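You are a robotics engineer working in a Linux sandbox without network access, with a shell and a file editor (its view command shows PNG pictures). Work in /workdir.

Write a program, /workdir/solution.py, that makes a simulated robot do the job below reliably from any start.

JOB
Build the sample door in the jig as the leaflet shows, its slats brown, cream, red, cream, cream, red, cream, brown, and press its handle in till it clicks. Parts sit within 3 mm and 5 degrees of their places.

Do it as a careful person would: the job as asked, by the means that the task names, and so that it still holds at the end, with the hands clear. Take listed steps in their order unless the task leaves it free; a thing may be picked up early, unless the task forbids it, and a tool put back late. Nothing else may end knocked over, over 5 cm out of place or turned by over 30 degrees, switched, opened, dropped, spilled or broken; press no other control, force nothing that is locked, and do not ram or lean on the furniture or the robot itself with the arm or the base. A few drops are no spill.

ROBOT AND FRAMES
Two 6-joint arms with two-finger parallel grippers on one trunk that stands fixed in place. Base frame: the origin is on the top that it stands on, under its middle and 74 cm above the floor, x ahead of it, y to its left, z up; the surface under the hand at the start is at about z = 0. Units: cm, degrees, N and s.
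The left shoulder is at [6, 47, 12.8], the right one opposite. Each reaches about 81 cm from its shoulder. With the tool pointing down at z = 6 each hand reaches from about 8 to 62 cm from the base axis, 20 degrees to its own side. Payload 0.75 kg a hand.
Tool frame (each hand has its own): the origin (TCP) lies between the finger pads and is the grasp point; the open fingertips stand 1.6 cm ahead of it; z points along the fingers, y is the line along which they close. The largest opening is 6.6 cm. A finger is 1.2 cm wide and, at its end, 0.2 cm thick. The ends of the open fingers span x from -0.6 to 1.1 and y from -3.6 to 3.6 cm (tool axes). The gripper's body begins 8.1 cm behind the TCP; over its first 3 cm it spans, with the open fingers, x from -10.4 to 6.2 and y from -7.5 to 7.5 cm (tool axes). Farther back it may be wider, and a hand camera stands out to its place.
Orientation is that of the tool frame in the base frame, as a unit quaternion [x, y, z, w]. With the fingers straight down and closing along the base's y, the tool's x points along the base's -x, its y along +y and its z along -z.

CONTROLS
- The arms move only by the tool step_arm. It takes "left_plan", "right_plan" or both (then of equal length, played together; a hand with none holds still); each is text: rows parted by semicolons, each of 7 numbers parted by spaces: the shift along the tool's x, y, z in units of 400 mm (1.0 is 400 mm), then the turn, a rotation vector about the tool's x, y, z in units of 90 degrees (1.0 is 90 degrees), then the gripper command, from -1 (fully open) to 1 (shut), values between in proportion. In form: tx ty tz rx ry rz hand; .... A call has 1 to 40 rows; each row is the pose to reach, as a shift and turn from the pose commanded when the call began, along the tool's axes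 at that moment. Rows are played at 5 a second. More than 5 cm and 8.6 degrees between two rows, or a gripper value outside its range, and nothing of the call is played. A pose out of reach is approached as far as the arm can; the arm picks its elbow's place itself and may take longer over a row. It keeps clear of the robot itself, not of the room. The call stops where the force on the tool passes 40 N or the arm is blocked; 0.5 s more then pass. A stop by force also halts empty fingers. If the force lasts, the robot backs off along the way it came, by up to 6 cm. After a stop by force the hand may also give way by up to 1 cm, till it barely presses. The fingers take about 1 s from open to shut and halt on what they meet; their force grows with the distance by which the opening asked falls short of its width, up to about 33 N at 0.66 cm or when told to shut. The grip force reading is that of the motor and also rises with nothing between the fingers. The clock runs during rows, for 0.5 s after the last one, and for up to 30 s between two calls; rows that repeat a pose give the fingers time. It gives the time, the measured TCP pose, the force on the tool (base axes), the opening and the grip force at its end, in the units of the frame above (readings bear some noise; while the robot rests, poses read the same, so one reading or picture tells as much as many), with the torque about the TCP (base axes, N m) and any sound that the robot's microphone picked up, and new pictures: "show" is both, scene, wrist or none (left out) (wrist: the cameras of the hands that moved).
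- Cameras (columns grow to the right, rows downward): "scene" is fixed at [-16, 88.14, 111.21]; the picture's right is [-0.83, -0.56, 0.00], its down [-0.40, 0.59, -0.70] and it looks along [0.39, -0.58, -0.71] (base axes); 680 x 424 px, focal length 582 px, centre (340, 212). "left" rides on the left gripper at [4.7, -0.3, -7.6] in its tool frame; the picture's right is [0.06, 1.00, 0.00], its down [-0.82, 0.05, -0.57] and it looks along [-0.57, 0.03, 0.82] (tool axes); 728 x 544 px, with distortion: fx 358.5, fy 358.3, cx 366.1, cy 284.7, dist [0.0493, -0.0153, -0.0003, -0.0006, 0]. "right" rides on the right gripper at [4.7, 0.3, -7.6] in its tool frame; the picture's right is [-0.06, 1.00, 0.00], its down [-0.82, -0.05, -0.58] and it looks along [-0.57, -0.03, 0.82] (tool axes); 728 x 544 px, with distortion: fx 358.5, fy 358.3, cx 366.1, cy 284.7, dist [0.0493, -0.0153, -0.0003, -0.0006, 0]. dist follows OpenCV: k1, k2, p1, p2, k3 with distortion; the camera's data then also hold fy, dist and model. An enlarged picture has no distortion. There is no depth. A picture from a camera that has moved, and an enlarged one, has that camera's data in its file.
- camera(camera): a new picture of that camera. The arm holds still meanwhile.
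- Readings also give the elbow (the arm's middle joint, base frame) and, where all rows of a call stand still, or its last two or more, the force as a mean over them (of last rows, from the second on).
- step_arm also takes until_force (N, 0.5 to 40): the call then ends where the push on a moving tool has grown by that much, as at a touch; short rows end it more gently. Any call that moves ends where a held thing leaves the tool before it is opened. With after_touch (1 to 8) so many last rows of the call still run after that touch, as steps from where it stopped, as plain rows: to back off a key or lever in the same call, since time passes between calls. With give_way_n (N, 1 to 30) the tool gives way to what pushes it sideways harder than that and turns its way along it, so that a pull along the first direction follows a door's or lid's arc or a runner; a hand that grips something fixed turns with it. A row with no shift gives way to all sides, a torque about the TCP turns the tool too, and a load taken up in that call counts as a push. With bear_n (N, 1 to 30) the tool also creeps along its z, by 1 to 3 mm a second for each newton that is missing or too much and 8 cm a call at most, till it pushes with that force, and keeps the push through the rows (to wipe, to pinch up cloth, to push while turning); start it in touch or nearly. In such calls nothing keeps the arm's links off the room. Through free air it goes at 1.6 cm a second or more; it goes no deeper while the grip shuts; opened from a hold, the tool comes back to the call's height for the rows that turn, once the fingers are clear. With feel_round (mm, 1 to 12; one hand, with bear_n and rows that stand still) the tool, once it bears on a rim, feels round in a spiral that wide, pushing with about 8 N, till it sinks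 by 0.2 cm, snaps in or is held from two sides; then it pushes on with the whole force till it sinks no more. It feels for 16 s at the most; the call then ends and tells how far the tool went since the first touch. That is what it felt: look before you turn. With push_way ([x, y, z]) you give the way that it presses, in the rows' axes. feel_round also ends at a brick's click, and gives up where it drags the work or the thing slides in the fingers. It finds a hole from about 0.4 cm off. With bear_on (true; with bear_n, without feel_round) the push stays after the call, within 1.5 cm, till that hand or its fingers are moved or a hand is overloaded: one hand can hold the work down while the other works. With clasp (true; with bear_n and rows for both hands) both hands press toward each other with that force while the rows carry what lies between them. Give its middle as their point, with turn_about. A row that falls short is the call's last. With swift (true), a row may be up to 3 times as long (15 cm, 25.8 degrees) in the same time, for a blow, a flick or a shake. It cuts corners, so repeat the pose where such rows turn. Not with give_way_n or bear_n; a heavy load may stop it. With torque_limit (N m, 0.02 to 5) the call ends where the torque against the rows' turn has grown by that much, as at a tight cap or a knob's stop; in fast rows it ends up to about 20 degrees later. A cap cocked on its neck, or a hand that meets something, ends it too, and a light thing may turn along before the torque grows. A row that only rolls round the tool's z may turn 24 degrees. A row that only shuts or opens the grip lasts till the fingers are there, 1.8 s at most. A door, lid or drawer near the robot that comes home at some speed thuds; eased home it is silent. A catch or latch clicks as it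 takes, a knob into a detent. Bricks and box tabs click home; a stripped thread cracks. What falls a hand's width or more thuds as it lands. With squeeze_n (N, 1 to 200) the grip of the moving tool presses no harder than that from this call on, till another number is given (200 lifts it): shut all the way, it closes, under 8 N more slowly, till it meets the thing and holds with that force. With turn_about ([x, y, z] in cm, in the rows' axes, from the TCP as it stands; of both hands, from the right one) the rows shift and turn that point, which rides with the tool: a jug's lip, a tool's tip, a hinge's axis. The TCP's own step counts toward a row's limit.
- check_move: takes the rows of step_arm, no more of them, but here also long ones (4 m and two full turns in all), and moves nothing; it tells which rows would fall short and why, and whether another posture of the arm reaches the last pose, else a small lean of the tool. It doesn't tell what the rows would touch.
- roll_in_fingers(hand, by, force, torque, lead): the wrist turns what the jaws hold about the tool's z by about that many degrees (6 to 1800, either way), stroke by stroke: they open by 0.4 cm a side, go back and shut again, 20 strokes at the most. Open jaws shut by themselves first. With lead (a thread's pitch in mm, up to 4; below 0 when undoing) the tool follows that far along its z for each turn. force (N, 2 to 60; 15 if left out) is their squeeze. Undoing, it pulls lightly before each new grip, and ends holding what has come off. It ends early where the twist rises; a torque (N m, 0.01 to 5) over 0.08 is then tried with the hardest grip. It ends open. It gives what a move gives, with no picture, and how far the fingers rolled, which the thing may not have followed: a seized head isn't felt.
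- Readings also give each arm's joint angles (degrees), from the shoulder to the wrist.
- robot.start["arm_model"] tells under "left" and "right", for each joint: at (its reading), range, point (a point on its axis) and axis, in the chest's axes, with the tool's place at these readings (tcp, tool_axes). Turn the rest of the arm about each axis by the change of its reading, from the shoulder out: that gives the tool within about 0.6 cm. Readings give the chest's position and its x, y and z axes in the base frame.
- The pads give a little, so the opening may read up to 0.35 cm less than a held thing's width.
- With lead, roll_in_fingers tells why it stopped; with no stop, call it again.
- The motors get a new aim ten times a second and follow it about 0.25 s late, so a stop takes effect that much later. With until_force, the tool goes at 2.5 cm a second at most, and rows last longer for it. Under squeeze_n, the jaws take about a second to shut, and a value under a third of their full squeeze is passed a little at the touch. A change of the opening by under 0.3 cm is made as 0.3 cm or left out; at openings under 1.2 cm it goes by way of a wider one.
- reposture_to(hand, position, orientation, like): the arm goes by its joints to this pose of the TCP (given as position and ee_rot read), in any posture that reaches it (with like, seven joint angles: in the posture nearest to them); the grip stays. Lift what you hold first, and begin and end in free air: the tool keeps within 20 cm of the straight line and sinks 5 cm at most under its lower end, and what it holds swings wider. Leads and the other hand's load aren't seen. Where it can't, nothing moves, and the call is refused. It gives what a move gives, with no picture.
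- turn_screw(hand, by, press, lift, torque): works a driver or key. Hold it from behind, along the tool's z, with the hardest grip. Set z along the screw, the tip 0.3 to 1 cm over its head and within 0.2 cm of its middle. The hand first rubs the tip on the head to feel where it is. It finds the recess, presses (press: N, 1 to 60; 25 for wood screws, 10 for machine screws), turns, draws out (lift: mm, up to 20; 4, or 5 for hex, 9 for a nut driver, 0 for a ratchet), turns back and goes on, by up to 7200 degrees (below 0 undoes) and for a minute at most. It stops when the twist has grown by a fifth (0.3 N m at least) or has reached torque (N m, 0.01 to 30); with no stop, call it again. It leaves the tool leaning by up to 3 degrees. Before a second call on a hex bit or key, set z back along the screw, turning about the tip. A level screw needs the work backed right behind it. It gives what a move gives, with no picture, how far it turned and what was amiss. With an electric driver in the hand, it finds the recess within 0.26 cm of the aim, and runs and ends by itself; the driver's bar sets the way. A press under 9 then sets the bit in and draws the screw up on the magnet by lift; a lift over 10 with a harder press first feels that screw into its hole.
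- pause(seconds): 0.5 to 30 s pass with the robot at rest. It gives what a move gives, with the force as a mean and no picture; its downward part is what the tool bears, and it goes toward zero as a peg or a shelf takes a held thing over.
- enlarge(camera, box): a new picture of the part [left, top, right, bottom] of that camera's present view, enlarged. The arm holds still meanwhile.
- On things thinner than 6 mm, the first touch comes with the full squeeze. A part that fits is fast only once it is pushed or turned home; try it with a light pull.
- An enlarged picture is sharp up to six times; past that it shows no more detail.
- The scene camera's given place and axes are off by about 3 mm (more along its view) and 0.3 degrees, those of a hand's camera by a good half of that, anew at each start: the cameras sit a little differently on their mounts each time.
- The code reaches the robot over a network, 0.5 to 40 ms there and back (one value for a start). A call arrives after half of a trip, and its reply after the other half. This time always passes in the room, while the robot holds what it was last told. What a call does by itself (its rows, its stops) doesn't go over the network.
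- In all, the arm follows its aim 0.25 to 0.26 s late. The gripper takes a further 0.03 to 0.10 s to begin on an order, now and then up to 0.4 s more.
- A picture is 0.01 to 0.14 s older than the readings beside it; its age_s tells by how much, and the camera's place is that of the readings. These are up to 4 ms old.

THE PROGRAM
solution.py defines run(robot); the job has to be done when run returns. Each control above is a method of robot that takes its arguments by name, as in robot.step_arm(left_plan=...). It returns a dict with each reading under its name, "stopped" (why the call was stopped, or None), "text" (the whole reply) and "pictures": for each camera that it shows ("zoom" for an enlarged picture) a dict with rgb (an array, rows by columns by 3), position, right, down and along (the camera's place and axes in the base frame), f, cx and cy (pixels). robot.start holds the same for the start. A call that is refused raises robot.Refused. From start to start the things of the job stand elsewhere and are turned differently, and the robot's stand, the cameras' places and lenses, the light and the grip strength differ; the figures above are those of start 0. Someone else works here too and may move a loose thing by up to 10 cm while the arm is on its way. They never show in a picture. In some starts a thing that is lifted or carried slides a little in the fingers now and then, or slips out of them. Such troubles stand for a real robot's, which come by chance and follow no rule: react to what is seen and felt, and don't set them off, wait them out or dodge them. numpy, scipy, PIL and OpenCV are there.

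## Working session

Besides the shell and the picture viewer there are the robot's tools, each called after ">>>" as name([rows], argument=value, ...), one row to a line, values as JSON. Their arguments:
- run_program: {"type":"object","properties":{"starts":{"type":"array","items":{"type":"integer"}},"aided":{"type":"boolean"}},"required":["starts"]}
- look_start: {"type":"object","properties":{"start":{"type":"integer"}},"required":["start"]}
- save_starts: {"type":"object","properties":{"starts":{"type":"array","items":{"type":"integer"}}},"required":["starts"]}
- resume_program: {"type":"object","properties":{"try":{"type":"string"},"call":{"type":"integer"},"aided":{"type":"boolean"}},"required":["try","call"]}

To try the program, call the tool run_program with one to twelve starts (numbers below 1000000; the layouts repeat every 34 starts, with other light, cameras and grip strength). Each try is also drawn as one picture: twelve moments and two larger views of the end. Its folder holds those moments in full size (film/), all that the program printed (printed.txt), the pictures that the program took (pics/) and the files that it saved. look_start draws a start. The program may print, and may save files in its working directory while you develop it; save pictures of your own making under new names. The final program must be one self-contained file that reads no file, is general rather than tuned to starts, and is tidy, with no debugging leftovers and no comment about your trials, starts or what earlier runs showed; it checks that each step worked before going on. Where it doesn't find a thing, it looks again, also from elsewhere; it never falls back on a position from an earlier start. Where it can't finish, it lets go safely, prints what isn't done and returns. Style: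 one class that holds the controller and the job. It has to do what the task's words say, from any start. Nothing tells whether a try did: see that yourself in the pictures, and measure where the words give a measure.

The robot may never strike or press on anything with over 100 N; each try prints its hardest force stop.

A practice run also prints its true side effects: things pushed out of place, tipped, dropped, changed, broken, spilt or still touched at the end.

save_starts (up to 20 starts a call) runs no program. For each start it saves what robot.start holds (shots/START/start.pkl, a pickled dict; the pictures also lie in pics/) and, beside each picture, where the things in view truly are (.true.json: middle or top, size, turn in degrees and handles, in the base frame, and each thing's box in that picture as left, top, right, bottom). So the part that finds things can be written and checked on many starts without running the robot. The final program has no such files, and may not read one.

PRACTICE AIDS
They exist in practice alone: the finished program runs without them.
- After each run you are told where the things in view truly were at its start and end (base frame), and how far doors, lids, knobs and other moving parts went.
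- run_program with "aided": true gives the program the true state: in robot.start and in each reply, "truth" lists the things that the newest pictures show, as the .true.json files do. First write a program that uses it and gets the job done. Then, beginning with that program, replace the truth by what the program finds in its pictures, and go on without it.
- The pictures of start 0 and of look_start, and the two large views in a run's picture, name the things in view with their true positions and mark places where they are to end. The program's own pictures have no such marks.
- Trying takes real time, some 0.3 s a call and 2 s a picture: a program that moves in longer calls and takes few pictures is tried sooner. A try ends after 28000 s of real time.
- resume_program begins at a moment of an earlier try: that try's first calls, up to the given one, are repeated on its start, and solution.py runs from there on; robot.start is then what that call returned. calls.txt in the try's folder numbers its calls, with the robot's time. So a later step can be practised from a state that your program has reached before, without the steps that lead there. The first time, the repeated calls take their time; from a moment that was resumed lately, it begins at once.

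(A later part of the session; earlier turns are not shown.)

```bash
cd /workdir; cat src/d_survey.py src/e_grasp.py
```

```text
    # ------------------------------------------------------------ finding things

    def look_from(self, hand, points, toward, distance, leeway=15.0, zoom=False, without=()):
        """Takes a hand's camera to where it sees the points and gives its view, or None where it can't get there."""
        joints = self.viewpoint(hand, points, toward, distance, leeway, without=without)
        if joints is None:
            return None
        if not self.arms[hand].held:
            self.arms[hand].opening = OPEN
        try:
            self.go(hand, joints)
        except Setback:
            return None
        return self.take_picture(hand, points if zoom else None)

    def find_jig(self):
        """Looks over the middle of the bench till the jig shows, then from many sides to learn how the arms truly stand."""
        for attempt in range(16):
            hand = HANDS[attempt % 2]
            middle = np.array([34, 4 * SIDE[hand], 0]) + self.random.normal(0, attempt, 3) * (0.7, 1.5, 0)
            view = self.look_from(hand, middle + corners(box(9, 20, 0)), (-0.45, 0.3 * SIDE[hand], 1), 40)
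            if view is None:
                continue
            prepare_search(view, [])
            for jig in sorted(search(view, "jig", np.eye(4), self.random), key=lambda jig: -jig.rank)[:3]:
                self.jig = jig
                if jig.score > 0.4 and jig.share > 0.6 and self.sight_jig(view):
                    break
                self.jig = None
            if self.jig:
                break
        else:
            raise Setback("the jig isn't to be seen")
        self.jig.pose = self.jig.pose @ turn("z", 180 * (self.jig.pose[1, 0] < 0))
        points = carry(self.jig.pose, corners(box(12, 2, POCKET_TOP))[1::2])
        sides = [(-0.3, 0.5, 1), (-1, 0.5, 1), (0.2, 1, 1), (-0.5, 1, 0.5), (-1, 0.2, 0.5)]
        for hand in (hand, OTHER[hand]):
            good = 0
            for side in 3 * sides:
                view = self.look_from(hand, points, np.multiply(side, (1, SIDE[hand], 1)), 25, without=[self.jig])
                good += bool(view and self.sight_jig(view))
                if good == len(sides):
                    break
            if good < 3:
                raise Setback(f"the {hand} camera can't make out the jig")
        self.jig.pose = shoulder_of(hand) @ pose_of(self.arm_errors(hand)[0]) @ inverse(self.shoulder(hand)) @ self.jig.pose
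        self.errors[:3] = 0

    def find_leaflet(self):
        """Finds the leaflet, which stands within the arms' reach, and with it the wall behind."""
        for attempt in range(8):
            hand = HANDS[attempt % 4 == 3]
            middle = np.array([self.jig.pose[0, 3] + 18, 28 * SIDE[hand] + self.random.normal(0, 3 * attempt), 6])
            view = self.look_from(hand, middle + corners(box(4, 24, 6)), (-1, 0.1 * SIDE[hand], 0.9), 48)
            if view is None:
                continue
            prepare_search(view, [self.jig])
            for leaflet in sorted(search(view, "leaflet", RESTS["leaflet"][0], self.random), key=lambda s: -s.rank)[:4]:
                standing = freedom([leaflet], shift(*leaflet.pose[:3, 3]), [0.5, 1, 0, 0, 1, 2])
                fit_edges([view], [leaflet], [], [self.camera_freedom(view), standing])
                if leaflet.score > 0.35 and leaflet.share > 0.45 and leaflet.found > 0.5 and leaflet.pose[0, 1] > 0:
                    self.fixtures["leaflet"] = leaflet
                    return

    def missing(self):
        """The kinds and stuffs of the parts that are neither built in, nor held, nor known on the bench."""
        held = [arm.held for arm in self.arms.values() if arm.held]
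        return Counter(STEPS) - Counter((part.kind, part.stuff) for part in self.built + self.loose + held)

    def recheck(self, view, part):
        """A known part as a prepared view bears it out."""
        return polish(view, part.kind, inverse(footing(part.pose)) @ part.pose, footing(part.pose)[None], self.random)[0]

    def possible(self, part):
        """Whether a part in this pose stays out of the bench and of what is fixed on it."""
        packed = solids([(np.eye(4), TABLE)] + [(thing.pose, thing.shape.boxes) for thing in self.fixed()])
        return gap_to(packed, carry(part.pose, part.shape.spheres[:, :3]), np.zeros(1)) > 0.25

    def notice(self, view):
        """Brings what is known of the bench up to date with a view."""
        prepare_search(view, self.fixed())
        kinds = {kind for kind, _ in STEPS[len(self.built):]} | ({"stand"} - set(self.fixtures))
        sightings, kept = [sighting for kind in sorted(kinds) for sighting in search(view, kind, RESTS[kind][0], self.random)], []
        for sighting in sorted(sightings, key=lambda sighting: -sighting.rank):
            if sighting.score > 0.5 and sighting.share > 0.45 and covered(view, sighting, kept) < 0.3:
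                kept.append(sighting)
        for part in self.loose:
            again = self.recheck(view, part)
            if again.share > 0.75 and covered(view, part, [other for other in self.loose if other is not part]) < 0.2:
                part.rank = min(part.rank, again.rank + 0.2)
        self.loose = [part for part in self.loose if part.rank > 0.75]
        for sighting in kept:
            rivals = [part for part in self.loose if overlap(view, sighting, part) > 0.4]
            if sighting.kind == "stand":
                if sighting.rank > 1:
                    self.fixtures["stand"] = sighting
            elif sighting.rank > max([0.75] + [np.inf if part.examined else part.rank for part in rivals]):
                self.loose = [part for part in self.loose if not among(part, rivals)] + [sighting]
        near = length(BENCH - view.pose[:3, 3]) < 55
        self.unseen *= 1 - 0.85 * cv2.blur((look_up(view, BENCH)[1] & near).astype(float), (3, 3)) ** 2

    def strays(self, view):
        """The best sighting of a missing part in any posture that it may have fallen into, with its near rivals."""
        prepare_search(view, self.fixed(), LEDGES)
        known, missing, found = [part for part in self.loose if self.recheck(view, part).score > 0.6], self.missing(), []
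        for kind in sorted({kind for kind, _ in missing}):
            for rest, (rise, tilt) in itertools.product(RESTS[kind], POSTURES):
                rest = shift(0, 0, rise + SHAPES[kind].half[0] * np.sin(np.radians(tilt))) @ turn("y", tilt) @ rest
                found += [stray for stray in search(view, kind, rest, self.random, 8)
                          if (kind, stray.stuff) in missing and stray.score > 0.45 and stray.rank > 0.65
                          and covered(view, stray, known) < 0.5 and self.possible(stray)]
        found.sort(key=lambda stray: -stray.rank)
        return [stray for stray in found if overlap(view, stray, found[0]) > 0.5][:6]

    def locate(self, strays, views):
        """Fits each guess at a stray part freely in all the views, also turned over; gives the best fit, or None."""
        fits, others, cameras = [], self.things(), [view.pose for view in views]
        for stray in strays:
            free = freedom([stray], stray.pose, [1, 1, 1, 10, 7, 7])
            fit_edges(views, [stray], others, [free, *map(self.camera_freedom, views)])
            for over in (0, 180) if stray.shape.hollow else (0,):
                pose = stray.pose @ turn("x", over)
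                scores, _, shares = np.array([outline_score(view, stray.shape, [stray.stuff], pose[None]) for view in views])[..., 0].T
                score = scores @ shares / (shares.sum() + 0.01)
                self.trace("locate", stray.kind, stray.rank, over, stray.shown, stray.found, score, shares, pose[:3, 3], pose[2, :3])
                if stray.shown > 30 and stray.found > 0.6 and score > 0.45 and self.possible(stray):
                    fits.append((stray.found + 2 * score, len(fits), stray, pose))
        for view, pose in zip(views, cameras):
            view.pose = pose
        if not fits:
            return None
        *_, stray, stray.pose = max(fits)
        for rest in RESTS[stray.kind]:
            for level in footing(stray.pose) @ turn("z", np.array([0, 180]))[:, None] @ rest @ stray.shape.flips:
                far, angle = apart(level, stray.pose)
                stray.pose = next(iter(level[(far < 0.4) & (angle < 4)]), stray.pose)
        return stray

    def hunt(self, view):
        """Looks in a view for a missing part, however it lies, and makes sure of it from both its sides."""
        strays, views = self.strays(view), [view]
        if not strays:
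            return
        stray = strays[0]
        spot, side = stray.pose[:3, 3], footing(stray.pose)[:3, 1]
        self.loose.append(stray)
        for sign in (1, -1):
            looks = (self.look_from(hand, carry(stray.pose, corners(stray.shape.bounds)), sign * side + (0, 0, 1.3), 26, 12,
                                    without=[stray]) for hand in HANDS[::1 if spot[1] > 0 else -1])
            views += itertools.islice(filter(None, looks), 1)
        self.loose.pop()
        for other in views[1:]:
            prepare_search(other, self.fixed(), LEDGES)
        stray = self.locate(strays, views) if len(views) > 1 else None
        if stray:
            stray.rank, stray.inspected, stray.examined = 1.3, True, True
            self.loose = [part for part in self.loose if min(overlap(other, stray, part) for other in views) < 0.5] + [stray]

    def search_bench(self, done, looks):
        """Looks where the bench has been seen least, till done() holds; tells whether it does."""
        for _ in range(looks):
            if done():
                break
            open_bench = gap_to(solids(self.room(self.loose)[1:]), BENCH[:, :, None] + (0, 0, 1), np.zeros(1)) > 0.5
            wanted = cv2.GaussianBlur(self.unseen * open_bench, (0, 0), 2.5) * open_bench
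            spot = BENCH[np.unravel_index(wanted.argmax(), wanted.shape)]
            hand = HANDS[int(spot[1] + self.random.normal(0, 4) < 0)]
            hand = OTHER[hand] if self.arms[hand].held else hand
            patch = length(BENCH - spot) < 13
            toward = unit(np.array([20, 25 * SIDE[hand], 70]) - spot)
            view = self.look_from(hand, BENCH[patch & open_bench][::2], toward, 35, without=self.loose)
            self.unseen[patch] *= 0.6
            if view:
                self.sight_jig(view)
                view.pose = self.camera_pose(hand, view.read)
                if self.disturbed:
                    self.hunt(view)
                self.notice(view)
        return done()

    def inspect(self, part):
        """Looks at a part from its side, which also shows whether a groove lies there."""
        spot, points = part.pose[:3, 3], carry(part.pose, corners(part.shape.bounds))
        part.inspected, hand = True, HANDS[int(spot[1] < 0)]
        side = unit(np.cross(part.pose[:3, 0], [0, 0, 1]))
        side *= np.sign(side @ (shoulder_of(hand)[:3, 3] - spot))
        for hand, sign in itertools.product((hand, OTHER[hand]), (1, -1)):
            view = self.look_from(hand, points, sign * side + (0, 0, 1.1), 28, 10, without=[part])
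            if view is None:
                continue
            known, part.rank = list(self.loose), 0.76
            self.notice(view)
            fresh = [other for other in self.loose if not among(other, known) and length(other.pose[:3, 3] - spot) < 9]
            slant = abs(unit(view.pose[:3, 3] - spot) @ side)
            for other in fresh:
                same = (other.kind, other.stuff) == (part.kind, part.stuff)
                sideways = other.shape.hollow and abs(other.pose[2, 2]) < 0.7
                other.inspected = (same or other.share > 0.7) and (slant > 0.35 or not sideways)
            if not among(part, self.loose):
                break
        if not any(length(other.pose[:3, 3] - spot) < 9 and other.kind == part.kind for other in self.loose):
            self.forget(part, spot, 9)

    def survey(self):
        self.find_jig()
        self.find_leaflet()
        self.search_bench(lambda: not self.missing() and "stand" in self.fixtures, 24)
        self.surveyed = True

    # ------------------------------------------------------------ choosing grasps

    def seat_route(self, part, place):
        """Poses that the part passes on its way down to where it is let go, from where it hovers."""
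        rise = {"stile": 7.5, "handle": 3.0}.get(part.kind, DOOR_TOP + 2 + part.shape.half[2] - place[2, 3])
        rest = 0 if part.kind in ("stile", "handle") else 1.2
        return shift(0, 0, np.linspace(rise, rest, 2 + int((rise - rest) / 0.7))) @ place

    def retreat(self, part, tools):
        """Two poses by which the hand leaves a seated part; from a bar it goes square to the door, which keeps it level."""
        if part.kind in ("stile", "handle"):
            return [tools @ shift(0, 0, -3), tools @ shift(0, 0, -8)]
        normal = self.jig.pose[:3, 1]
        free = shift(*np.multiply.outer(normal, -3.5 * np.sign(tools[..., :3, 2] @ normal))) @ tools
        return [free, shift(0, 0, 1.8) @ free @ shift(0, 0, -4.5)]

    def seatings(self, hand, part, place, grasps):
        """For the grasps with which this hand can seat the part: cost, grasp and the place as the part is then turned."""
        poses, margins, found = np.array([grasp.pose for grasp in grasps]), np.array([grasp.margin for grasp in grasps]), []
        for flip in part.shape.flips:
            route = self.seat_route(part, place @ flip)
            tools = route[:, None] @ poses
            joints = self.solve(hand, tools)
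            room = slack(joints).min(0)
            local = (inverse(self.jig.pose) @ tools[0])[:, :3]
            fits = ((room > 3 + 3 * margins) & (abs(np.diff(joints, axis=0)).max((0, 2)) < 7 - margins)
                    & (local[:, 2, 2] < 0.35 - 0.1 * margins))
            if part.kind not in ("stile", "handle"):
                fits &= abs(local[:, 2, 1]) > 0.9
            for k in np.nonzero(fits)[0]:
                grasp = grasps[k]
                off = abs((route[-1] @ grasp.pose)[2, 3] - 11) / 2.5 if part.kind == "stile" else abs(grasp.spot) / 1.5
                found.append(Record(cost=off + abs(grasp.lean) / 40 + 20 / room[k], hand=hand, grasp=grasp,
                                    place=place @ flip, route=route, joints=joints[:, k]))
        return sorted(found, key=lambda seating: seating.cost)

    def rows_clear(self, part, seating):
        """Checks a seating against the room; the lowest bars are let go where the hand would come too near the bench."""
        hand, grasp, margin = seating.hand, seating.grasp, 0.3 * seating.grasp.margin
        meter = self.gap_meter(hand, self.room([part]), grasp.width)
        clear = meter(seating.joints) > 0.1 + margin / 2
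        if clear[0]:
            leaving = self.solve(hand, np.array(self.retreat(part, seating.route @ grasp.pose)))
            clear &= self.gap_meter(hand, self.room([part] + self.built), grasp.width)(seating.joints) > 0.6 + margin
        count = np.argmin(np.r_[clear, False])
        while count and (meter(leaving[:, count - 1]).min() < 0.35 + margin or slack(leaving[:, count - 1]).min() < 5 * margin - 1):
            count -= 1
        if count == 0:
            return False
        height = seating.route[count - 1, 2, 3]
        fall = height - seating.route[-1, 2, 3]
        seating.route, seating.joints, seating.cost = seating.route[:count], seating.joints[:count], seating.cost + fall / 1.5
        balanced = abs(grasp.spot) < (0.7 if part.kind == "rail" else 1.6)
        return fall < 0.1 or (part.kind not in ("stile", "handle") and height < 13 and balanced)

    def good_seatings(self, hand, part, place, grasps, count=12):
        options = (seating for seating in self.seatings(hand, part, place, grasps) if self.rows_clear(part, seating))
        return sorted(itertools.islice(options, count), key=lambda seating: seating.cost) if grasps else []

    def pickings(self, hand, part, twists=TWISTS[0], pairs=None):
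        """The grasps with which this hand can take the part from the bench, best first.

        With a twist, the hand leans across the part or stands askew to it, and the part turns to suit the closing fingers.
        """
        options = [(grasp, *twist) for grasp in grasps_for(part.kind) for twist in twists
                   if (part.pose @ turn("x", 90 * grasp.side))[2, 2] > 0.8]
        if not options:
            return []
        (grasps, rolls, skews), pairs = map(np.array, zip(*options)), pairs or self.room([part])[1:]
        axes = grasps[0].middle @ turn("x", 90 * grasps[0].side) @ shift([grasp.spot for grasp in grasps], 0, 0)
        twisted = axes @ turn("z", skews) @ turn("x", rolls) @ inverse(axes)
        rises = shift(0, 0, 0.5 * (grasps[0].width + 1.1) * abs(np.sin(np.radians(rolls))))
        tools = rises @ part.pose @ twisted @ np.array([grasp.pose for grasp in grasps])
        back = np.array([0, 1.5, 4, 9])[:, None]
        joints = self.solve(hand, np.concatenate([tools @ shift(0, 0, -back), [shift(0, 0, 7) @ tools]]))
        room, found, body = slack(joints).min(0), [], part.shape.spheres
        meter, packed = cache(lambda opening: self.gap_meter(hand, pairs, opening)), solids(pairs)
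        high = (carry(tools, HAND_CORNERS)[..., 2].min(1) > 1.2) & (carry(tools, corners(finger_boxes(0)[0]))[..., 2].min(1) > -0.15)
        for k in np.nonzero(high & (room > 3) & (abs(np.diff(joints[:4], axis=0)).max((0, 2)) < 30))[0]:
            grasp = grasps[k]
            if skews[k] and gap_to(packed, carry(between(part.pose, part.pose @ twisted[k], (0.5, 1)), body[:, :3]), body[:, 3]).min() < 0:
                continue
            openings = [OPEN] if skews[k] else grasp.width + np.array([1.1] if rolls[k] else [1.1, grasp.spare])
            gap, opening = max(((min(meter(opening)(joints[:, k]).min(), 0.8), opening) for opening in openings),
                               key=lambda option: option[0] + 0.2 * option[1])
            if gap > 0.1:
                cost = (abs(grasp.lean) / 25 + (abs(rolls[k]) + abs(skews[k])) / 8 + 15 / room[k] + 0.5 / gap
                        + length((joints[3, k] - PARKED[hand]) * JOINT_WEIGHT) / 150
                        + sum(5 / (1 + (length(step_of(inverse(failed) @ tools[k]) / (1, 1, 1, 8, 8, 8)) / 3) ** 2)
                              for failed in self.failed_grasps))
                found.append(Record(cost=cost, hand=hand, grasp=grasp, opening=opening, joints=joints[:, k],
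                                    tool=tools[k], twisted=twisted[k], rise=rises[k]))
        return sorted(found, key=lambda picking: picking.cost)

    def hands_fit(self, first, second):
        """Whether two grasps leave room for each other as the second closes in and the first draws back."""
        spheres = np.vstack([ARM_SPHERES[2], finger_spheres(second.width + second.spare)])
        packed = solids([(first.pose, np.concatenate([HAND_BOXES, finger_boxes(first.width + 0.6 * first.spare)]))])
        poses = np.concatenate([second.pose @ shift(0, 0, -np.array([0, 2, 4.])),
                                first.pose @ shift(0, 0, np.array([2, 4.])) @ inverse(first.pose) @ second.pose])
        return gap_to(packed, carry(poses, spheres[:, :3]), spheres[:, 3]).min()

    def meeting(self, giver, part, first, second, onward):
        """Where in the air the part can pass between two grasps: the joints of both arms, the taker's drawn back."""
        taker, count = OTHER[giver], 6000
        poses = shift(*self.random.uniform((12, -28, 10), (42, 28, 32), (count, 3)).T)
        poses[:, :3, :3] = Rotation.random(count, random_state=self.random).as_matrix()
        back = shift(0, 0, -np.array([0, 3.5, 7]))[:, None]
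        give, take = self.solve(giver, poses @ first.pose @ back), self.solve(taker, poses @ second.pose @ back)
        room = np.minimum(slack(give).min(0), slack(take).min(0))
        smooth = np.maximum(abs(give[0] - give[2]), abs(take[0] - take[2])).max(1) < 35
        cost = (length((give[0] - self.joints(giver)) * JOINT_WEIGHT) + length((take[0] - onward) * JOINT_WEIGHT)
                + 300 / np.maximum(room, 1) + 2 * poses[:, 2, 3])
        held = Record(grasp=inverse(first.pose), shape=part.shape)
        giver_gaps = self.gap_meter(giver, self.room([part]), first.width + 0.6 * first.spare, held)
        taker_gaps = self.gap_meter(taker, self.room([part]), second.width + second.spare)
        chosen = np.nonzero((room > 6) & smooth)[0]
        for k in chosen[np.argsort(cost[chosen])][:150]:
            if giver_gaps(give[:, k]).min() > 3 and taker_gaps(take[:, k]).min() > 3:
                links = self.arm_boxes(giver, give[0, k])[:2]
                if self.gap_meter(taker, links)(take[:, k]).min() > 3:
                    return Record(give=give[0, k], take=take[2, k], pose=poses[k])
        return None

    def plan_handover(self, giver, part, first, place):
        """The other hand's grasp and the meeting for the best of its seatings that can be reached, or None."""
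        taker = OTHER[giver]
        seatings = (seating for seating in self.seatings(taker, part, place, grasps_for(part.kind))
                    if self.hands_fit(first, seating.grasp) > 0.6 + 0.3 * first.margin and self.rows_clear(part, seating))
        for seating in sorted(itertools.islice(seatings, 10), key=lambda seating: seating.cost):
            meeting = self.meeting(giver, part, first, seating.grasp, seating.joints[0])
            if meeting:
                return seating.grasp, meeting
        return None

    def plan_relay(self, giver, part, first, place):
        """As plan_handover, where the other hand is only to hold the part while the giver takes a new grasp."""
        onward = self.good_seatings(giver, part, place, grasps_for(part.kind))
        grasps = (grasp for grasp in sorted(grasps_for(part.kind), key=lambda grasp: abs(grasp.lean) + 5 * abs(grasp.spot))
                  if self.hands_fit(first, grasp) > 0.9 and any(self.hands_fit(grasp, s.grasp) > 1.2 for s in onward))
        for grasp in itertools.islice(grasps, 8):
            meeting = self.meeting(giver, part, first, grasp, PARKED[OTHER[giver]])
            if meeting:
                return grasp, meeting
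        return None

    def plan_pick(self, part, place, twists):
        """The best grasp for taking the part: one that can seat it, or one from which the other hand can take it."""
        options = []
        for hand in HANDS:
            pickings = self.pickings(hand, part, twists)
            if not pickings:
                continue
            for seating in self.good_seatings(hand, part, place, [picking.grasp for picking in pickings], 8):
                picking = next(picking for picking in pickings if picking.grasp is seating.grasp)
                options.append((picking.cost + seating.cost, picking, True))
            onward = self.good_seatings(OTHER[hand], part, place, grasps_for(part.kind), 40)
            for picking in pickings[:60]:
                seating = next((s for s in onward if self.hands_fit(picking.grasp, s.grasp) > 0.9), None)
                if seating:
                    options.append((picking.cost + seating.cost + 3 + abs(picking.grasp.spot) / 4, picking, False))
        for _, picking, direct in sorted(options, key=lambda option: option[0])[:12]:
            if direct or self.plan_handover(picking.hand, part, picking.grasp, place):
                return picking
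        return None

    def any_picking(self, part, pairs=None, choices=TWISTS):
        """The best grasp for only moving a part, or None."""
        for twists in choices:
            pickings = [picking for hand in HANDS for picking in self.pickings(hand, part, twists, pairs)]
            if pickings:
                return min(pickings, key=lambda picking: picking.cost + abs(picking.grasp.spot) / 3)
        return None
```

```bash
cd /workdir; cat src/f_take.py
```

```text
    # ------------------------------------------------------------ taking a part

    def holder(self):
        return next((hand for hand in HANDS if self.arms[hand].held), None)

    def holds(self, hand, grasp):
        return -0.27 < self.width(hand) - grasp.width < 0.1

    def forget(self, part, spot, spread):
        """Gives a part up as lost, to be looked for around this spot first."""
        self.loose = [other for other in self.loose if other is not part]
        self.unseen = 0.04 + np.exp(-0.5 * (length(BENCH[..., :2] - spot[:2]) / spread) ** 2)
        self.disturbed, self.surveyed = True, False

    def sight_loose(self, hand, part, leeway):
        """Looks at a part on the bench and puts it where this arm finds it. False if it isn't there."""
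        view = self.take_picture(hand, carry(part.pose, corners(part.shape.bounds + [[-2], [2]])))
        others, fits = [other for other in self.things() if other is not part], []
        for tilt in (0.2, 4.0):
            free, seen = self.camera_freedom(view), Record(shape=part.shape, pose=part.pose)
            lying = freedom([seen], shift(*part.pose[:3, 3]), [leeway, leeway, 0.1 * tilt, tilt, tilt, 6 * leeway])
            fit_edges([view], [seen], others, [free, lying])
            pose = self.camera_pose(hand, view.read) @ inverse(view.pose) @ seen.pose
            fits.append((seen.found * (seen.shown >= 12) - 0.03 * tilt, tilt, pose))
            if fits[-1][0] > 0.85:
                break
        found, _, pose = max(fits)
        if found > 0.55:
            part.pose = pose
        return found > 0.55

    def pick(self, part, picking):
        hand, grasp, arm = picking.hand, picking.grasp, self.arms[picking.hand]
        arm.opening = OPEN
        self.failed_grasps.append(picking.tool)
        self.go(hand, picking.joints[3], picking.joints)
        for back, leeway in ((2.5, 0.6), (0, 0.15)):
            if not self.sight_loose(hand, part, leeway):
                self.forget(part, part.pose[:3, 3], 9)
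                raise Setback(f"the {part.kind} isn't where it was")
            tool, arm.opening = picking.rise @ part.pose @ picking.twisted @ grasp.pose, picking.opening
            if self.gap_meter(hand, self.room([part])[1:], picking.opening)(self.solve(hand, tool)) < -0.1:
                raise Setback(f"the fingers have no room at the {part.kind}")
            aim = tool @ shift(0, 0, -back)
            if not self.glide(hand, [aim @ shift(0, 0, -2), aim], 1.5 if back else 0.7):
                raise Setback(f"the {hand} hand was stopped at the {part.kind}")
            if self.settle(hand, aim, 0.13, 4 if back else 2) > 0.55 and not back:
                part.inspected, part.rank = False, 0.8
                raise Setback(f"the {hand} hand doesn't get to the {part.kind}")
        self.grip(hand, 0)
        if not self.holds(hand, grasp):
            self.grip(hand, picking.opening)
            self.forget(part, part.pose[:3, 3], 9)
            raise Setback(f"the {hand} hand has missed the {part.kind}")
        self.loose, self.failed_grasps = [other for other in self.loose if other is not part], self.failed_grasps[:-1]
        self.note_hold(hand, part, grasp, part.pose @ picking.twisted)
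        self.glide(hand, [shift(0, 0, 1.5) @ tool, shift(0, 0, 7) @ tool], 1.2)
        self.check_hold(hand)

    def note_hold(self, hand, part, hold, pose):
        """Notes that a hand has shut on a part that was at this pose; the pads bring it square and into their middle.

        part.in_hand is how it lies in the hand; part.grasp also takes in what the arm's model is off by just now.
        """
        off = step_of(inverse(self.tool(hand)) @ pose @ hold.pose)
        part.grasp = part.in_hand = pose_of(off * (1, 0, 1, 0, 1, 0)) @ inverse(hold.pose)
        part.hold, self.arms[hand].held = hold, part

    def check_hold(self, hand):
        part = self.arms[hand].held
        if self.width(hand) < part.hold.width - 0.45:
            raise Setback(f"the {part.kind} has slipped out of the {hand} hand")

    def take(self, kind, stuff, place):
        """Picks up a part of this kind and stuff or, where the fingers can't get at one, a part that is in their way."""
        def matches():
            return sorted((part for part in self.loose if (part.kind, part.stuff) == (kind, stuff)), key=lambda p: -p.rank)

        if not self.search_bench(matches, 16):
            raise Setback(f"no {stuff} {kind} is to be seen")
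        for twists, part in itertools.product(TWISTS[:3], matches()):
            if not part.inspected and (kind == "stile" or part.rank < 1.1):
                return self.inspect(part)
            picking = self.plan_pick(part, place, twists)
            if picking:
                return self.pick(part, picking)
        for part in matches():
            near = sorted(self.loose, key=lambda other: length(other.pose[:3, 3] - part.pose[:3, 3]))
            for other in near[:5]:
                picking = self.any_picking(part, self.room([part, other])[1:]) and self.any_picking(other)
                if picking:
                    return self.pick(other, picking)
        for part in matches():
            part.inspected, part.rank = False, 0.8
        raise Setback(f"there is no grasp for the {stuff} {kind}")

    def make_room(self):
        """Picks up a part that the door would later put out of reach; False if there is none."""
        pairs = self.room(self.loose)[1:] + [(self.jig.pose, DOOR_HULL)]
        for part in self.loose:
            if part.kind != "stile" and not self.any_picking(part, pairs, TWISTS[:1]):
                if not part.inspected and part.rank < 1.1:
                    self.inspect(part)
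                    return True
                picking = self.any_picking(part)
                if picking:
                    self.pick(part, picking)
                    return True
        return False

    def sight_held(self, hand, leeway, view=None, bodies=(), freedoms=()):
        """Fits the part in this hand in the hand's own view, and with other bodies in a view from the other hand.

        The part may have slid or pivoted between the pads. This gives its pose, or None if it isn't made out.
        """
        self.check_hold(hand)
        part, own = self.arms[hand].held, self.take_picture(hand)
        tool = self.camera_pose(hand, own.read) @ inverse(self.mount(hand))
        pads, views = shift(0.6, 0, 0.8), [own] if view is None else [own, view]
        others = [other for other in self.things() if not among(other, bodies)]
        starts, fits = [body.pose for body in bodies], []
        slips = [(2, 0), (-2, 0), (4, 0), (-4, 0)] + [(0, side * pivot) for pivot in (12, 24, 36, 48) for side in (1, -1)]
        for number, (slide, pivot) in enumerate([(0, 0), (0, 0)] + slips):
            seen = Record(shape=part.shape, pose=tool @ pads @ turn("y", pivot) @ inverse(pads) @ part.in_hand @ shift(slide, 0, 0))
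            for body, pose in zip(bodies, starts):
                body.pose = pose
            spread = np.r_[0.4, 0, 0.3, 0, 4, 0] * (1.8 if number else leeway) + (0, 0.05, 0, 1.2, 0, 0.6)
            cameras = [self.camera_freedom(own, [seen])] + [self.camera_freedom(other) for other in views[1:]]
            fit_edges(views, [seen, *bodies], others, [freedom([seen], tool @ pads, spread), *cameras, *freedoms])
            merit = (seen.found * seen.shown + 1) / (seen.shown + 2) - 0.04 * min(number, 2.5)
            fits.append(Record(merit=merit, pose=seen.pose, poses=[thing.pose for thing in (*views, *bodies)]))
            if max(fit.merit for fit in fits) > (0.8 if number else 0.85):
                break
        best = max(fits, key=lambda fit: fit.merit)
        made_out = best.merit > (0.72 if view is None else 0.64)
        for thing, pose in zip((*views, *bodies), best.poses) if made_out else zip(bodies, starts):
            thing.pose = pose
        if not made_out:
            return None
        part.in_hand = self.mount(hand) @ inverse(own.pose) @ best.pose
        part.grasp = part.in_hand if view is None else inverse(tool) @ best.pose
        return best.pose

    def hand_over(self, giver, grasp, meeting):
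        taker, part = OTHER[giver], self.arms[giver].held
        planned = part.in_hand
        self.go(giver, meeting.give)
        self.sight_held(giver, 1.0)
        far, angle = apart(planned, part.in_hand)
        if far > 1 or angle > 8:
            return
        self.arms[taker].opening = OPEN
        self.go(taker, meeting.take)
        for back, leeway in ((3.0, 1.0), (0, 0.4)):
            view = self.take_picture(taker)
            pose = self.sight_held(giver, leeway, view)
            if pose is None:
                raise Setback(f"the {part.kind} isn't made out in the {giver} hand")
            pose = self.camera_pose(taker, view.read) @ inverse(view.pose) @ pose
            if self.hands_fit(self.true_grasp(part), grasp) < 0.25:
                raise Setback(f"the {part.kind} has slid too far to be handed over like this")
            aim, self.arms[taker].opening = pose @ grasp.pose @ shift(0, 0, -back), grasp.width + grasp.spare
            if not self.glide(taker, [aim @ shift(0, 0, -1.5), aim], 1.2):
                raise Setback(f"the {taker} hand was stopped at the {part.kind}")
        if self.settle(taker, aim, 0.18, 8) > 0.45:
            raise Setback(f"the {taker} hand doesn't get to the {part.kind}")
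        self.check_hold(giver)
        self.grip(taker, 0)
        if not self.holds(taker, grasp):
            self.grip(taker, grasp.width + grasp.spare)
            raise Setback(f"the {taker} hand has missed the {part.kind}")
        opening, self.arms[giver].held = part.hold.width + 0.6 * part.hold.spare, None
        self.note_hold(taker, part, grasp, pose)
        self.grip(giver, opening)
        self.glide(giver, [self.tool(giver) @ shift(0, 0, -7)])
        self.arms[giver].opening = OPEN

    def true_grasp(self, part):
        """The grasp as the part now lies in the hand; its spot is where the fingertips reach farthest over the part."""
        pose, axes = inverse(part.in_hand), part.hold.middle @ turn("x", 90 * part.hold.side)
        tips = carry(inverse(axes) @ pose, [(0.1, 0, 1.6), (1.1, 0, 1.6)])
        spot = np.interp(tips[0, 2] - tips[1, 2], (-0.2, 0.2), tips[:, 0])
        return Record(**{**vars(part.hold), "pose": pose, "spot": spot, "margin": 0})

    def put_down(self, hand):
        """Lays the held part on a free spot of the bench, well within reach and away from the jig."""
        arm, count = self.arms[hand], 4000
        part = arm.held
        height = 0.67 if part.kind == "handle" and part.hold.side % 2 else part.shape.half[2 - part.hold.side % 2]
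        x, y, heading = self.random.uniform((14, -44, 0), (48, 44, 360), (count, 3)).T
        poses = shift(x, y, height + 0.1) @ turn("z", heading) @ turn("x", -90 * part.hold.side)
        joints = self.solve(hand, shift(0, 0, np.array([0, 7]))[:, None] @ poses @ inverse(part.in_hand))
        chosen = np.nonzero(slack(joints).min(0) > 6)[0][:800]
        if not len(chosen):
            raise Setback(f"the {part.kind} can't be laid down as it is held")
        gaps = self.gap_meter(hand, self.room()[1:], part.hold.width + 2, part)(joints[0, chosen])
        from_jig = gap_to(solids([(self.jig.pose, JIG_HULL)]), poses[chosen, None, :3, 3], np.zeros(1), 14)
        reach = length(poses[chosen, :2, 3] - shoulder_of(hand)[:2, 3])
        merit = 2 * np.minimum(gaps, 3) + from_jig / 4 - abs(reach - 36) / 10 + self.random.uniform(0, 1, len(chosen))
        if gaps[merit.argmax()] < 0.5:
            raise Setback(f"there is no free spot for the {part.kind}")
        best = chosen[merit.argmax()]
        self.go(hand, joints[1, best], joints[:, best])
        self.sight_held(hand, 1.0)
        tool = poses[best] @ inverse(part.in_hand)
        if not self.glide(hand, [tool], 0.8) or self.tool(hand)[2, 3] > tool[2, 3] + 0.6:
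            self.glide(hand, [shift(0, 0, 7) @ tool])
            raise Setback(f"something lies where the {part.kind} was to be laid down")
        self.grip(hand, part.hold.width + 0.7 * part.hold.spare)
        part.pose, part.rank, arm.held = shift(0, 0, -0.1) @ poses[best], 1.2, None
        part.inspected = part.examined = True
        self.loose.append(part)
        self.glide(hand, [self.tool(hand) @ shift(0, 0, -7)])
```

```bash
cd /workdir; cat src/g_seat.py
```

```text
    # ------------------------------------------------------------ seating a part

    def place_for(self, step):
        kind = STEPS[step][0]
        if kind == "stile":
            return self.jig.pose @ turn("z", 180 * step) @ shift(POCKET_MIDDLE, 0, POCKET_FLOOR + 12) @ turn("y", -90)
        below = DECK + sum(2 * SHAPES[kind].half[2] for kind, _ in STEPS[2:step])
        return self.jig.pose @ shift(0, 0, below + (HANDLE_RISE if kind == "handle" else SHAPES[kind].half[2]))

    def door_axes(self, position):
        return frame(position, self.jig.pose[:3, :3].T)

    def door_play(self, scale=1.0):
        """Puts the stiles and the upper bars in their places for a fit; gives them, the jig and the play they have."""
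        parts, freedoms = self.built[:2] + self.built[2:][-2:], []
        for part in parts:
            part.pose = part.place
            if part.kind == "stile":
                about, play = (*part.place[:2, 3], POCKET_FLOOR), [0.03, 0.04, 0.05, 0.4 * scale, 0.4 * scale, 1]
            else:
                about, play = part.place[:3, 3], [0.1 * scale, 0.12 * scale, 0.03, 1, 0.1, 0.5]
            freedoms.append(freedom([part], self.door_axes(about), play))
        return [self.jig, *parts], freedoms

    def mouth(self, part, place):
        """The frame in the middle of the opening that takes a part, as it was last seen."""
        if part.kind == "stile":
            return frame((*place[:2, 3], POCKET_TOP), [-place[:3, 2], np.cross(place[:3, 2], [0, 0, 1]), [0, 0, 1]])
        if part.kind == "handle":
            middle, along = carry(self.built[-1].pose, [(0, 0, 1.5)])[0], self.built[-1].pose[:3, 0]
        else:
            ends = [carry(stile.pose, [(12 * np.sign(stile.pose[2, 0]), 0, 1.2)])[0] for stile in self.built[:2]]
            middle, along = np.mean(ends, 0), ends[0] - ends[1]
        along = unit(along * (1, 1, 0)) * np.sign(along @ self.jig.pose[:3, 0])
        return frame(middle, [along, np.cross([0, 0, 1], along), [0, 0, 1]])

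    def watch(self, part, seating, points):
        """Brings the held part over its place, and the other hand to where its camera sees these points."""
        hand, watcher = seating.hand, OTHER[seating.hand]
        side, rows = np.array([0, SIDE[watcher], 0]), [0, len(seating.joints) // 2, -1]
        toward, distance = 0.7 * side + (0, 0, 0.75), 26
        if part.kind == "stile":
            toward, distance = side + (0, 0, 0.8), 24
        elif part.kind == "handle":
            toward, distance = 0.7 * side + (-0.35, 0, 0.6), 20
        avoid = [pair for joints in seating.joints[rows] for pair in self.arm_boxes(hand, joints, seating.grasp.width)]
        swept = [(pose, part.shape.bounds) for pose in seating.route[rows]]
        joints = self.viewpoint(watcher, points, toward, distance, avoid=avoid, glass=swept, without=self.built + [self.jig])
        if joints is None:
            raise Setback(f"there is no view of the {part.kind}'s place")
        self.arms[watcher].opening = OPEN
        with suppress(Setback):
            self.go(watcher, joints)
        self.go(hand, self.solve(hand, seating.route[0] @ inverse(part.grasp)))
        if abs(self.joints(watcher) - joints).max() > 4:
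            self.go(watcher, joints)

    def sight_at_door(self, hand, points, leeway):
        pose = self.sight_held(hand, leeway, self.take_picture(OTHER[hand], points), *self.door_play())
        if pose is None:
            raise Setback(f"the {self.arms[hand].held.kind} isn't made out over the door")
        return pose

    def carry_through(self, hand, poses, pace=0.25):
        """Takes the held part through these poses; False if the arm was stopped."""
        return self.glide(hand, np.array(poses) @ inverse(self.arms[hand].held.grasp), pace)

    def thread(self, part, seating):
        """Works the held part into its opening and sees that it is in.

        The fits are closer than the arms can aim. So the part comes in tilted, one corner first: that corner slides
        over the rim till it drops in and is caught by the far wall, which then guides the rest.
        """
        hand, way = seating.hand, ENTRIES.get(part.kind, ENTRIES["rail"])
        mouth = self.mouth(part, seating.place)
        upright = frame((0, 0, 0), (inverse(mouth) @ seating.place)[:3, :3].round().T)
        foot = shift(0, 0, abs(upright[2, :3]) @ -part.shape.bounds[0]) @ upright
        points = carry(mouth, way.sights)
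        self.watch(part, seating, points)
        window = carry(mouth, corners(way.window))

        def poses(keys):
            along, across, up, pitch, roll = np.array(keys, float).T
            return (self.mouth(part, seating.place) @ shift(along, across, up) @ shift(*way.corner, 0) @ turn("y", pitch)
                    @ turn("x", -roll) @ shift(*-np.array(way.corner), 0) @ foot)

        for attempt in range(4):
            self.sight_at_door(hand, window, 1.0)
            hover = poses([way.keys[0]])[0]
            self.carry_through(hand, [shift(0, 0, 0.8) @ hover, hover], 0.7)
            self.settle(hand, hover @ inverse(part.grasp))
            self.sight_at_door(hand, window, 0.3)
            self.carry_through(hand, poses(np.array(way.keys[1:]) * (1, 1 + 0.25 * attempt, 1, 1, 1)))
            pose = inverse(self.mouth(part, seating.place)) @ self.sight_at_door(hand, window, 0.6)
            ends = carry(pose @ inverse(foot), [(way.corner[0], 0, 0), (-way.corner[0], 0, 0)])
            self.trace("thread", attempt, ends.ravel(), step_of(pose @ inverse(foot))[3:])
            if ends[:, 2].max() < -way.depth and abs(ends[:, 1]).max() < 0.3:
                return
            self.glide(hand, [shift(0, 0, 1.6 - way.keys[-1][2]) @ self.tool(hand)], 0.5)
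        raise Setback(f"the {part.kind} doesn't go in")

    def seat(self, part, seating):
        """Threads the held part in, lets it down and lets go of it.

        The lowest rail has to slide the last bit by itself and jams if it tilts, so the fingers leave it briskly and
        with hardly any play.
        """
        hand, arm = seating.hand, self.arms[seating.hand]
        self.clicked, lowest = False, len(self.built) == 2
        self.thread(part, seating)
        if part.kind == "stile":
            foot = self.mouth(part, seating.place) @ shift(0, 0, POCKET_FLOOR - POCKET_TOP)
            self.carry_through(hand, [foot @ shift(out, 0, up) @ turn("y", -lean) @ inverse(foot) @ seating.place
                                      for out, up, lean in ((0.25, 3.2, 3), (0.25, 1.2, 3), (0.05, 0.6, 1), (0, 0, 0))], 0.4)
        elif part.kind != "handle":
            self.carry_through(hand, seating.route[-1:], 0.8)
        self.grip(hand, part.hold.width + (0.06 if lowest else 1.6 if part.kind == "stile" else 0.6))
        part.pose = part.place = seating.place
        part.hand, arm.held = hand, None
        self.built.append(part)
        free, away = self.retreat(part, self.tool(hand))
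        self.glide(hand, [free], 3.6 if lowest else 0.9)
        arm.opening = OPEN
        self.glide(hand, [free, away])

    def sight_built(self, view, guesses):
        """Finds the newest part of the door in a view; gives how far its two ends stand over their places, or None."""
        part, fits = self.built.pop(), []
        for guess in guesses:
            bodies, freedoms = self.door_play()
            seen = Record(shape=part.shape, pose=guess)
            play = [0.06, 0.15, 0.5, 0.5, 0.5, 1] if part.kind == "stile" else [0.05, 0.13, 0.5, 1.5, 2.5, 0.6]
            free = freedom([seen], self.door_axes(guess[:3, 3]), play)
            others = [other for other in self.things() if not among(other, bodies)]
            fit_edges([view], [seen, *bodies], others, [free, self.camera_freedom(view), *freedoms])
            ends = carry(seen.pose, part.shape.bounds * (1, 0, 0)) - carry(part.place, part.shape.bounds * (1, 0, 0))
            if seen.shown >= 10 and seen.found > 0.72 and ends[:, 2].min() > -0.4:
                fits.append(Record(merit=seen.found - 0.05 * (ends[:, 2].max() > 0.3), pose=seen.pose, camera=view.pose,
                                   heights=ends[:, 2]))
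                if fits[-1].merit > 0.85:
                    break
        self.door_play()
        self.built.append(part)
        if not fits:
            return None
        best = max(fits, key=lambda fit: fit.merit)
        part.pose, view.pose = best.pose, best.camera
        return best.heights

    def hangs(self, part):
        """The poses in which a part may have come to rest on its way down, lowest first."""
        about = self.door_axes(part.place[:3, 3])
        if part.kind in ("stile", "handle"):
            return [shift(0, 0, rise) @ part.place for rise in np.arange(0, 6 if part.kind == "stile" else 1, 0.9)]
        return [shift(0, 0, rise + abs(tilt) / 7.2) @ about @ turn("y", tilt) @ inverse(about) @ part.place
                for rise in np.arange(0, DOOR_TOP + 2.5 - about[2, 3], 1.3) for tilt in (0, 8, -8, 16, -16)]

    def press(self, part, point, travel):
        """Presses down on a point of a built part with shut fingers, till it clicks or stands firm."""
        across, along, twist = np.array(list(itertools.product(range(-80, 81, 10), range(-60, 61, 10), range(0, 360, 90)))).T
        tools = (self.door_axes(point) @ turn("x", across) @ turn("y", along) @ turn("x", 180) @ turn("z", twist)
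                 @ shift(-0.6, 0, -1.6))
        force = 33 if part.kind == "handle" else 18
        heights, options = shift(0, 0, np.array([3.5, 1, -travel, -travel - 2.5]))[:, None], []
        for hand in HANDS:
            joints = self.solve(hand, heights @ tools)
            room = slack(joints).min(0)
            cost = abs(across) / 12 + abs(along) / 25 + 40 / np.maximum(room, 1) + (twist % 180 == 0)
            chosen = np.nonzero((room > 5) & (abs(np.diff(joints, axis=0)).max((0, 2)) < 20))[0]
            gaps = self.gap_meter(hand, self.room([part]), 0)
            options += itertools.islice(((cost[k], hand, k, joints[:3, k]) for k in chosen[np.argsort(cost[chosen])]
                                         if gaps(joints[:3, k]).min() > 0.4), 1)
        if not options:
            raise Setback(f"no hand gets at the {part.kind} to press it")
        _, hand, k, joints = min(options)
        self.arms[hand].opening = OPEN
        self.go(hand, joints[0], joints)
        view, tool = self.take_picture(hand), inverse(part.pose) @ tools[k]
        seen = self.sight_built(view, [part.pose]) is not None
        tool = self.camera_pose(hand, view.read) @ inverse(view.pose) @ part.pose @ tool if seen else tools[k]
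        self.grip(hand, 0)
        self.glide(hand, [shift(0, 0, 0.8) @ tool], 0.8)
        self.settle(hand, shift(0, 0, 0.8) @ tool)
        resting, self.clicked = self.reading[hand + "_force"][2], False
        for down in np.arange(0, travel + 7, 0.5):
            went = self.glide(hand, [shift(0, 0, -down) @ tool], 0.25)
            push, sunk = abs(self.reading[hand + "_force"][2] - resting), tool[2, 3] - self.tool(hand)[2, 3]
            self.trace("press", down, push, sunk, self.clicked)
            if self.clicked or not went or push > force or sunk > travel + 1.2:
                break
        self.glide(hand, [shift(0, 0, 3.5) @ tool], 0.8)

    def confirm(self):
        """Sees that the newest part sits in its place, and presses it down where it stands high or has to click."""
        part = self.built[-1]
        hand, presses, misses = part.hand, 0, 0
        heights = self.sight_built(self.take_picture(hand), [part.place])
        if heights is not None and heights.max() > 0.22 and part.kind != "handle":
            heights = None
        while presses < 5:
            if heights is not None:
                if heights.max() < (0.35 if presses else 0.22) and (self.clicked or part.kind != "handle"):
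                    part.pose, self.confirmed = part.place, len(self.built)
                    return
                top = part.pose[:3, 3] + (0, 0, abs(part.place[2, :3]) @ part.shape.half)
                if part.kind not in ("stile", "handle"):
                    top += part.pose[:3, 0] * np.clip(10 * (heights[1] - heights[0]), -4.5, 4.5)
                self.press(part, top, max(top[2] - part.place[2, 3] - abs(part.place[2, :3]) @ part.shape.half, 0))
                presses += 1
            points = carry(part.pose, corners(part.shape.bounds + [[-1], [1]]))
            view = self.look_from(hand, points, (-1, 0.5 * SIDE[hand], 0.6), 26, without=self.built + [self.jig])
            heights = view and self.sight_built(view, self.hangs(part))
            if heights is None:
                hand, misses = OTHER[hand], misses + 1
            if misses >= 4:
                self.forget(self.built.pop(), part.place[:3, 3], 14)
                raise Setback(f"the {part.kind} isn't in the door")
        raise Stuck(f"the {part.kind} doesn't go home")

    def sight_leans(self, views):
        """Fits the door and its jig in these views; gives how far each stile's top is off its place, in the jig's axes."""
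        bodies, freedoms = self.door_play(2.5)
        others = [other for other in self.things() if not among(other, bodies)]
        if views:
            fit_edges(views, bodies, others, [*map(self.camera_freedom, views), *freedoms])
        if not views or self.jig.shown < 40 or min(body.found for body in bodies[:3]) < 0.6:
            raise Setback("the door isn't made out in its jig")
        offs = [(stile.pose - stile.place) @ (11 * stile.place[2, 0], 0, 0, 1) for stile in self.built[:2]]
        return (np.array(offs) @ self.jig.pose)[:, :2]

    def straighten(self, number, lean):
        """Takes a leaning stile by its top and sets it upright, which takes the bars along."""
        stile, hand, opening = self.built[number], HANDS[number], 4.0
        tools = np.array([stile.place @ grasp.pose for grasp in grasps_for("stile")
                          if grasp.side == 2 and grasp.spot * stile.place[2, 0] > 7])
        joints = self.solve(hand, tools @ shift(0, 0, -np.array([7, 3, 0]))[:, None])
        gaps = self.gap_meter(hand, self.room([stile]), opening)(joints).reshape(3, -1).min(0)
        merit = np.minimum(slack(joints).min(0), 20) + 10 * tools[:, 2, 0] - 100 * (gaps < 0.5)
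        if merit.max() < 12:
            raise Setback("no hand gets at the leaning stile")
        self.go(hand, joints[0, merit.argmax()], joints[:, merit.argmax()])
        views = [self.take_picture(hand), self.take_picture(OTHER[hand])]
        self.sight_leans(views)
        tool = self.camera_pose(hand, views[0].read) @ inverse(views[0].pose) @ tools[merit.argmax()]
        self.arms[hand].opening = opening
        try:
            if not self.glide(hand, [tool @ shift(0, 0, -4), tool], 0.9) or self.settle(hand, tool) > 0.4:
                raise Setback(f"the {hand} hand doesn't get to the leaning stile")
            self.grip(hand, 0)
            across = self.sight_leans([self.take_picture(eye) for eye in HANDS])[number, 1]
            self.trace("straighten", lean, across, self.tool(hand)[:3, 3])
            self.settle(hand, shift(*self.jig.pose[:3, :2] @ (-0.9 * lean[0], -0.9 * across)) @ self.tool(hand), 0.05)
            self.trace("moved", self.tool(hand)[:3, 3])
        finally:
            self.grip(hand, opening)
            self.glide(hand, [tool @ shift(0, 0, -7)])

    def square(self):
        """Measures how upright the stiles stand, since the jig leaves them and the bars some play, and sets them right."""
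        points = carry(self.jig.pose, corners(box(12, 2, (3, DOOR_TOP))))
        for attempt in range(6):
            try:
                views = [self.look_from(hand, points, (-1, 0.7 * SIDE[hand], 0.7), 33, without=self.built + [self.jig])
                         for hand in HANDS]
                leans = self.sight_leans([view for view in views if view])
                self.trace("leans", leans.ravel())
                worst = length(leans).argmax()
                if length(leans[worst]) < 0.16 + 0.01 * attempt:
                    print(f"The tops of the stiles are within {10 * length(leans[worst]):.1f} mm of their places.")
                    return
                self.straighten(worst, leans[worst])
            except Setback as trouble:
                print(f"Squaring the door: {trouble}.")
        raise Stuck("the door isn't seen to stand upright")

    # ------------------------------------------------------------ the job

    def advance(self):
        """Does the next thing that the next part needs: picking it up, handing it over, seating it or checking it."""
        step, hand = len(self.built), self.holder()
        if self.confirmed < step:
            return self.confirm()
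        place = self.place_for(step)
        if hand is None and not self.surveyed:
            self.search_bench(lambda: not self.missing(), 10)
            self.surveyed = True
        if hand is None:
            return self.make_room() or self.take(*STEPS[step], place)
        part = self.arms[hand].held
        self.sight_held(hand, 1.0)
        if (part.kind, part.stuff) != STEPS[step]:
            return self.put_down(hand)
        grasp = self.true_grasp(part)
        seatings = self.good_seatings(hand, part, place, [grasp])
        if seatings:
            return self.seat(part, seatings[0])
        plan = self.plan_handover(hand, part, grasp, place) or self.plan_relay(hand, part, grasp, place)
        return self.hand_over(hand, *plan) if plan else self.put_down(hand)

    def withdraw(self, hand):
        """Backs a hand out of a tight spot by the straight line that leaves it the most room."""
        arm, tool = self.arms[hand], self.tool(hand)
        gaps = self.gap_meter(hand, self.room() + self.other_arm(hand), held=arm.held)
        if gaps(self.joints(hand))[0] > 2:
            return
        up, back, options = np.array([0, 0, 1.0]), -tool[:3, 2], []
        for way in [up] if arm.held else [back, unit(back + up)]:
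            for far in (2, 4, 6):
                joints = self.solve(hand, shift(*np.outer(way, np.linspace(0.5, far, 8))) @ tool)
                if slack(joints).min() > 0:
                    options.append((np.minimum(gaps(joints), 2.5).sum() + (way is back), shift(*way * far) @ tool))
        if options:
            if arm.adrift:
                self.anchor(hand)
            self.glide(hand, [max(options, key=lambda option: option[0])[1]], 0.8)

    def recover(self):
        """After a setback: notes a part that has left the hand, and gets both hands into free air."""
        hand = self.holder()
        if hand:
            self.grip(hand, 0)
            part = self.arms[hand].held
            if self.width(hand) < part.hold.width - 0.45:
                self.arms[hand].held = None
                self.forget(part, self.tool(hand)[:3, 3], 14)
        for hand in sorted(HANDS, key=lambda hand: self.arms[hand].held is not None):
            self.withdraw(hand)

    def finish(self):
        """Lays down what is still held and takes both hands away from the door."""
        for hand in HANDS:
            with suppress(Setback):
                self.withdraw(hand)
                if self.arms[hand].held:
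                    self.put_down(hand)
            with suppress(Setback):
                self.go(hand, PARKED[hand])

    def build(self):
        tries = Counter()
        try:
            self.survey()
            while self.confirmed < len(STEPS):
                tries[self.confirmed] += 1
                if tries[self.confirmed] > 45:
                    raise Stuck(f"the {STEPS[self.confirmed][0]} can't be brought into its place")
                try:
                    self.advance()
                except Setback as trouble:
                    print(f"Part {self.confirmed + 1}: {trouble}.")
                    tries[self.confirmed] += 2
                    with suppress(Setback):
                        self.recover()
            print("The door is built and its handle has clicked in.")
            self.square()
        except (Setback, Stuck) as trouble:
            left = ", ".join(f"{stuff} {kind}" for kind, stuff in STEPS[self.confirmed:])
            print(f"Not done: {trouble}." + (f" Not in place: {left}." if left else ""))
        self.finish()

    def trace(self, *args):
        pass


def run(robot):
    DoorBuilder(robot).build()
```

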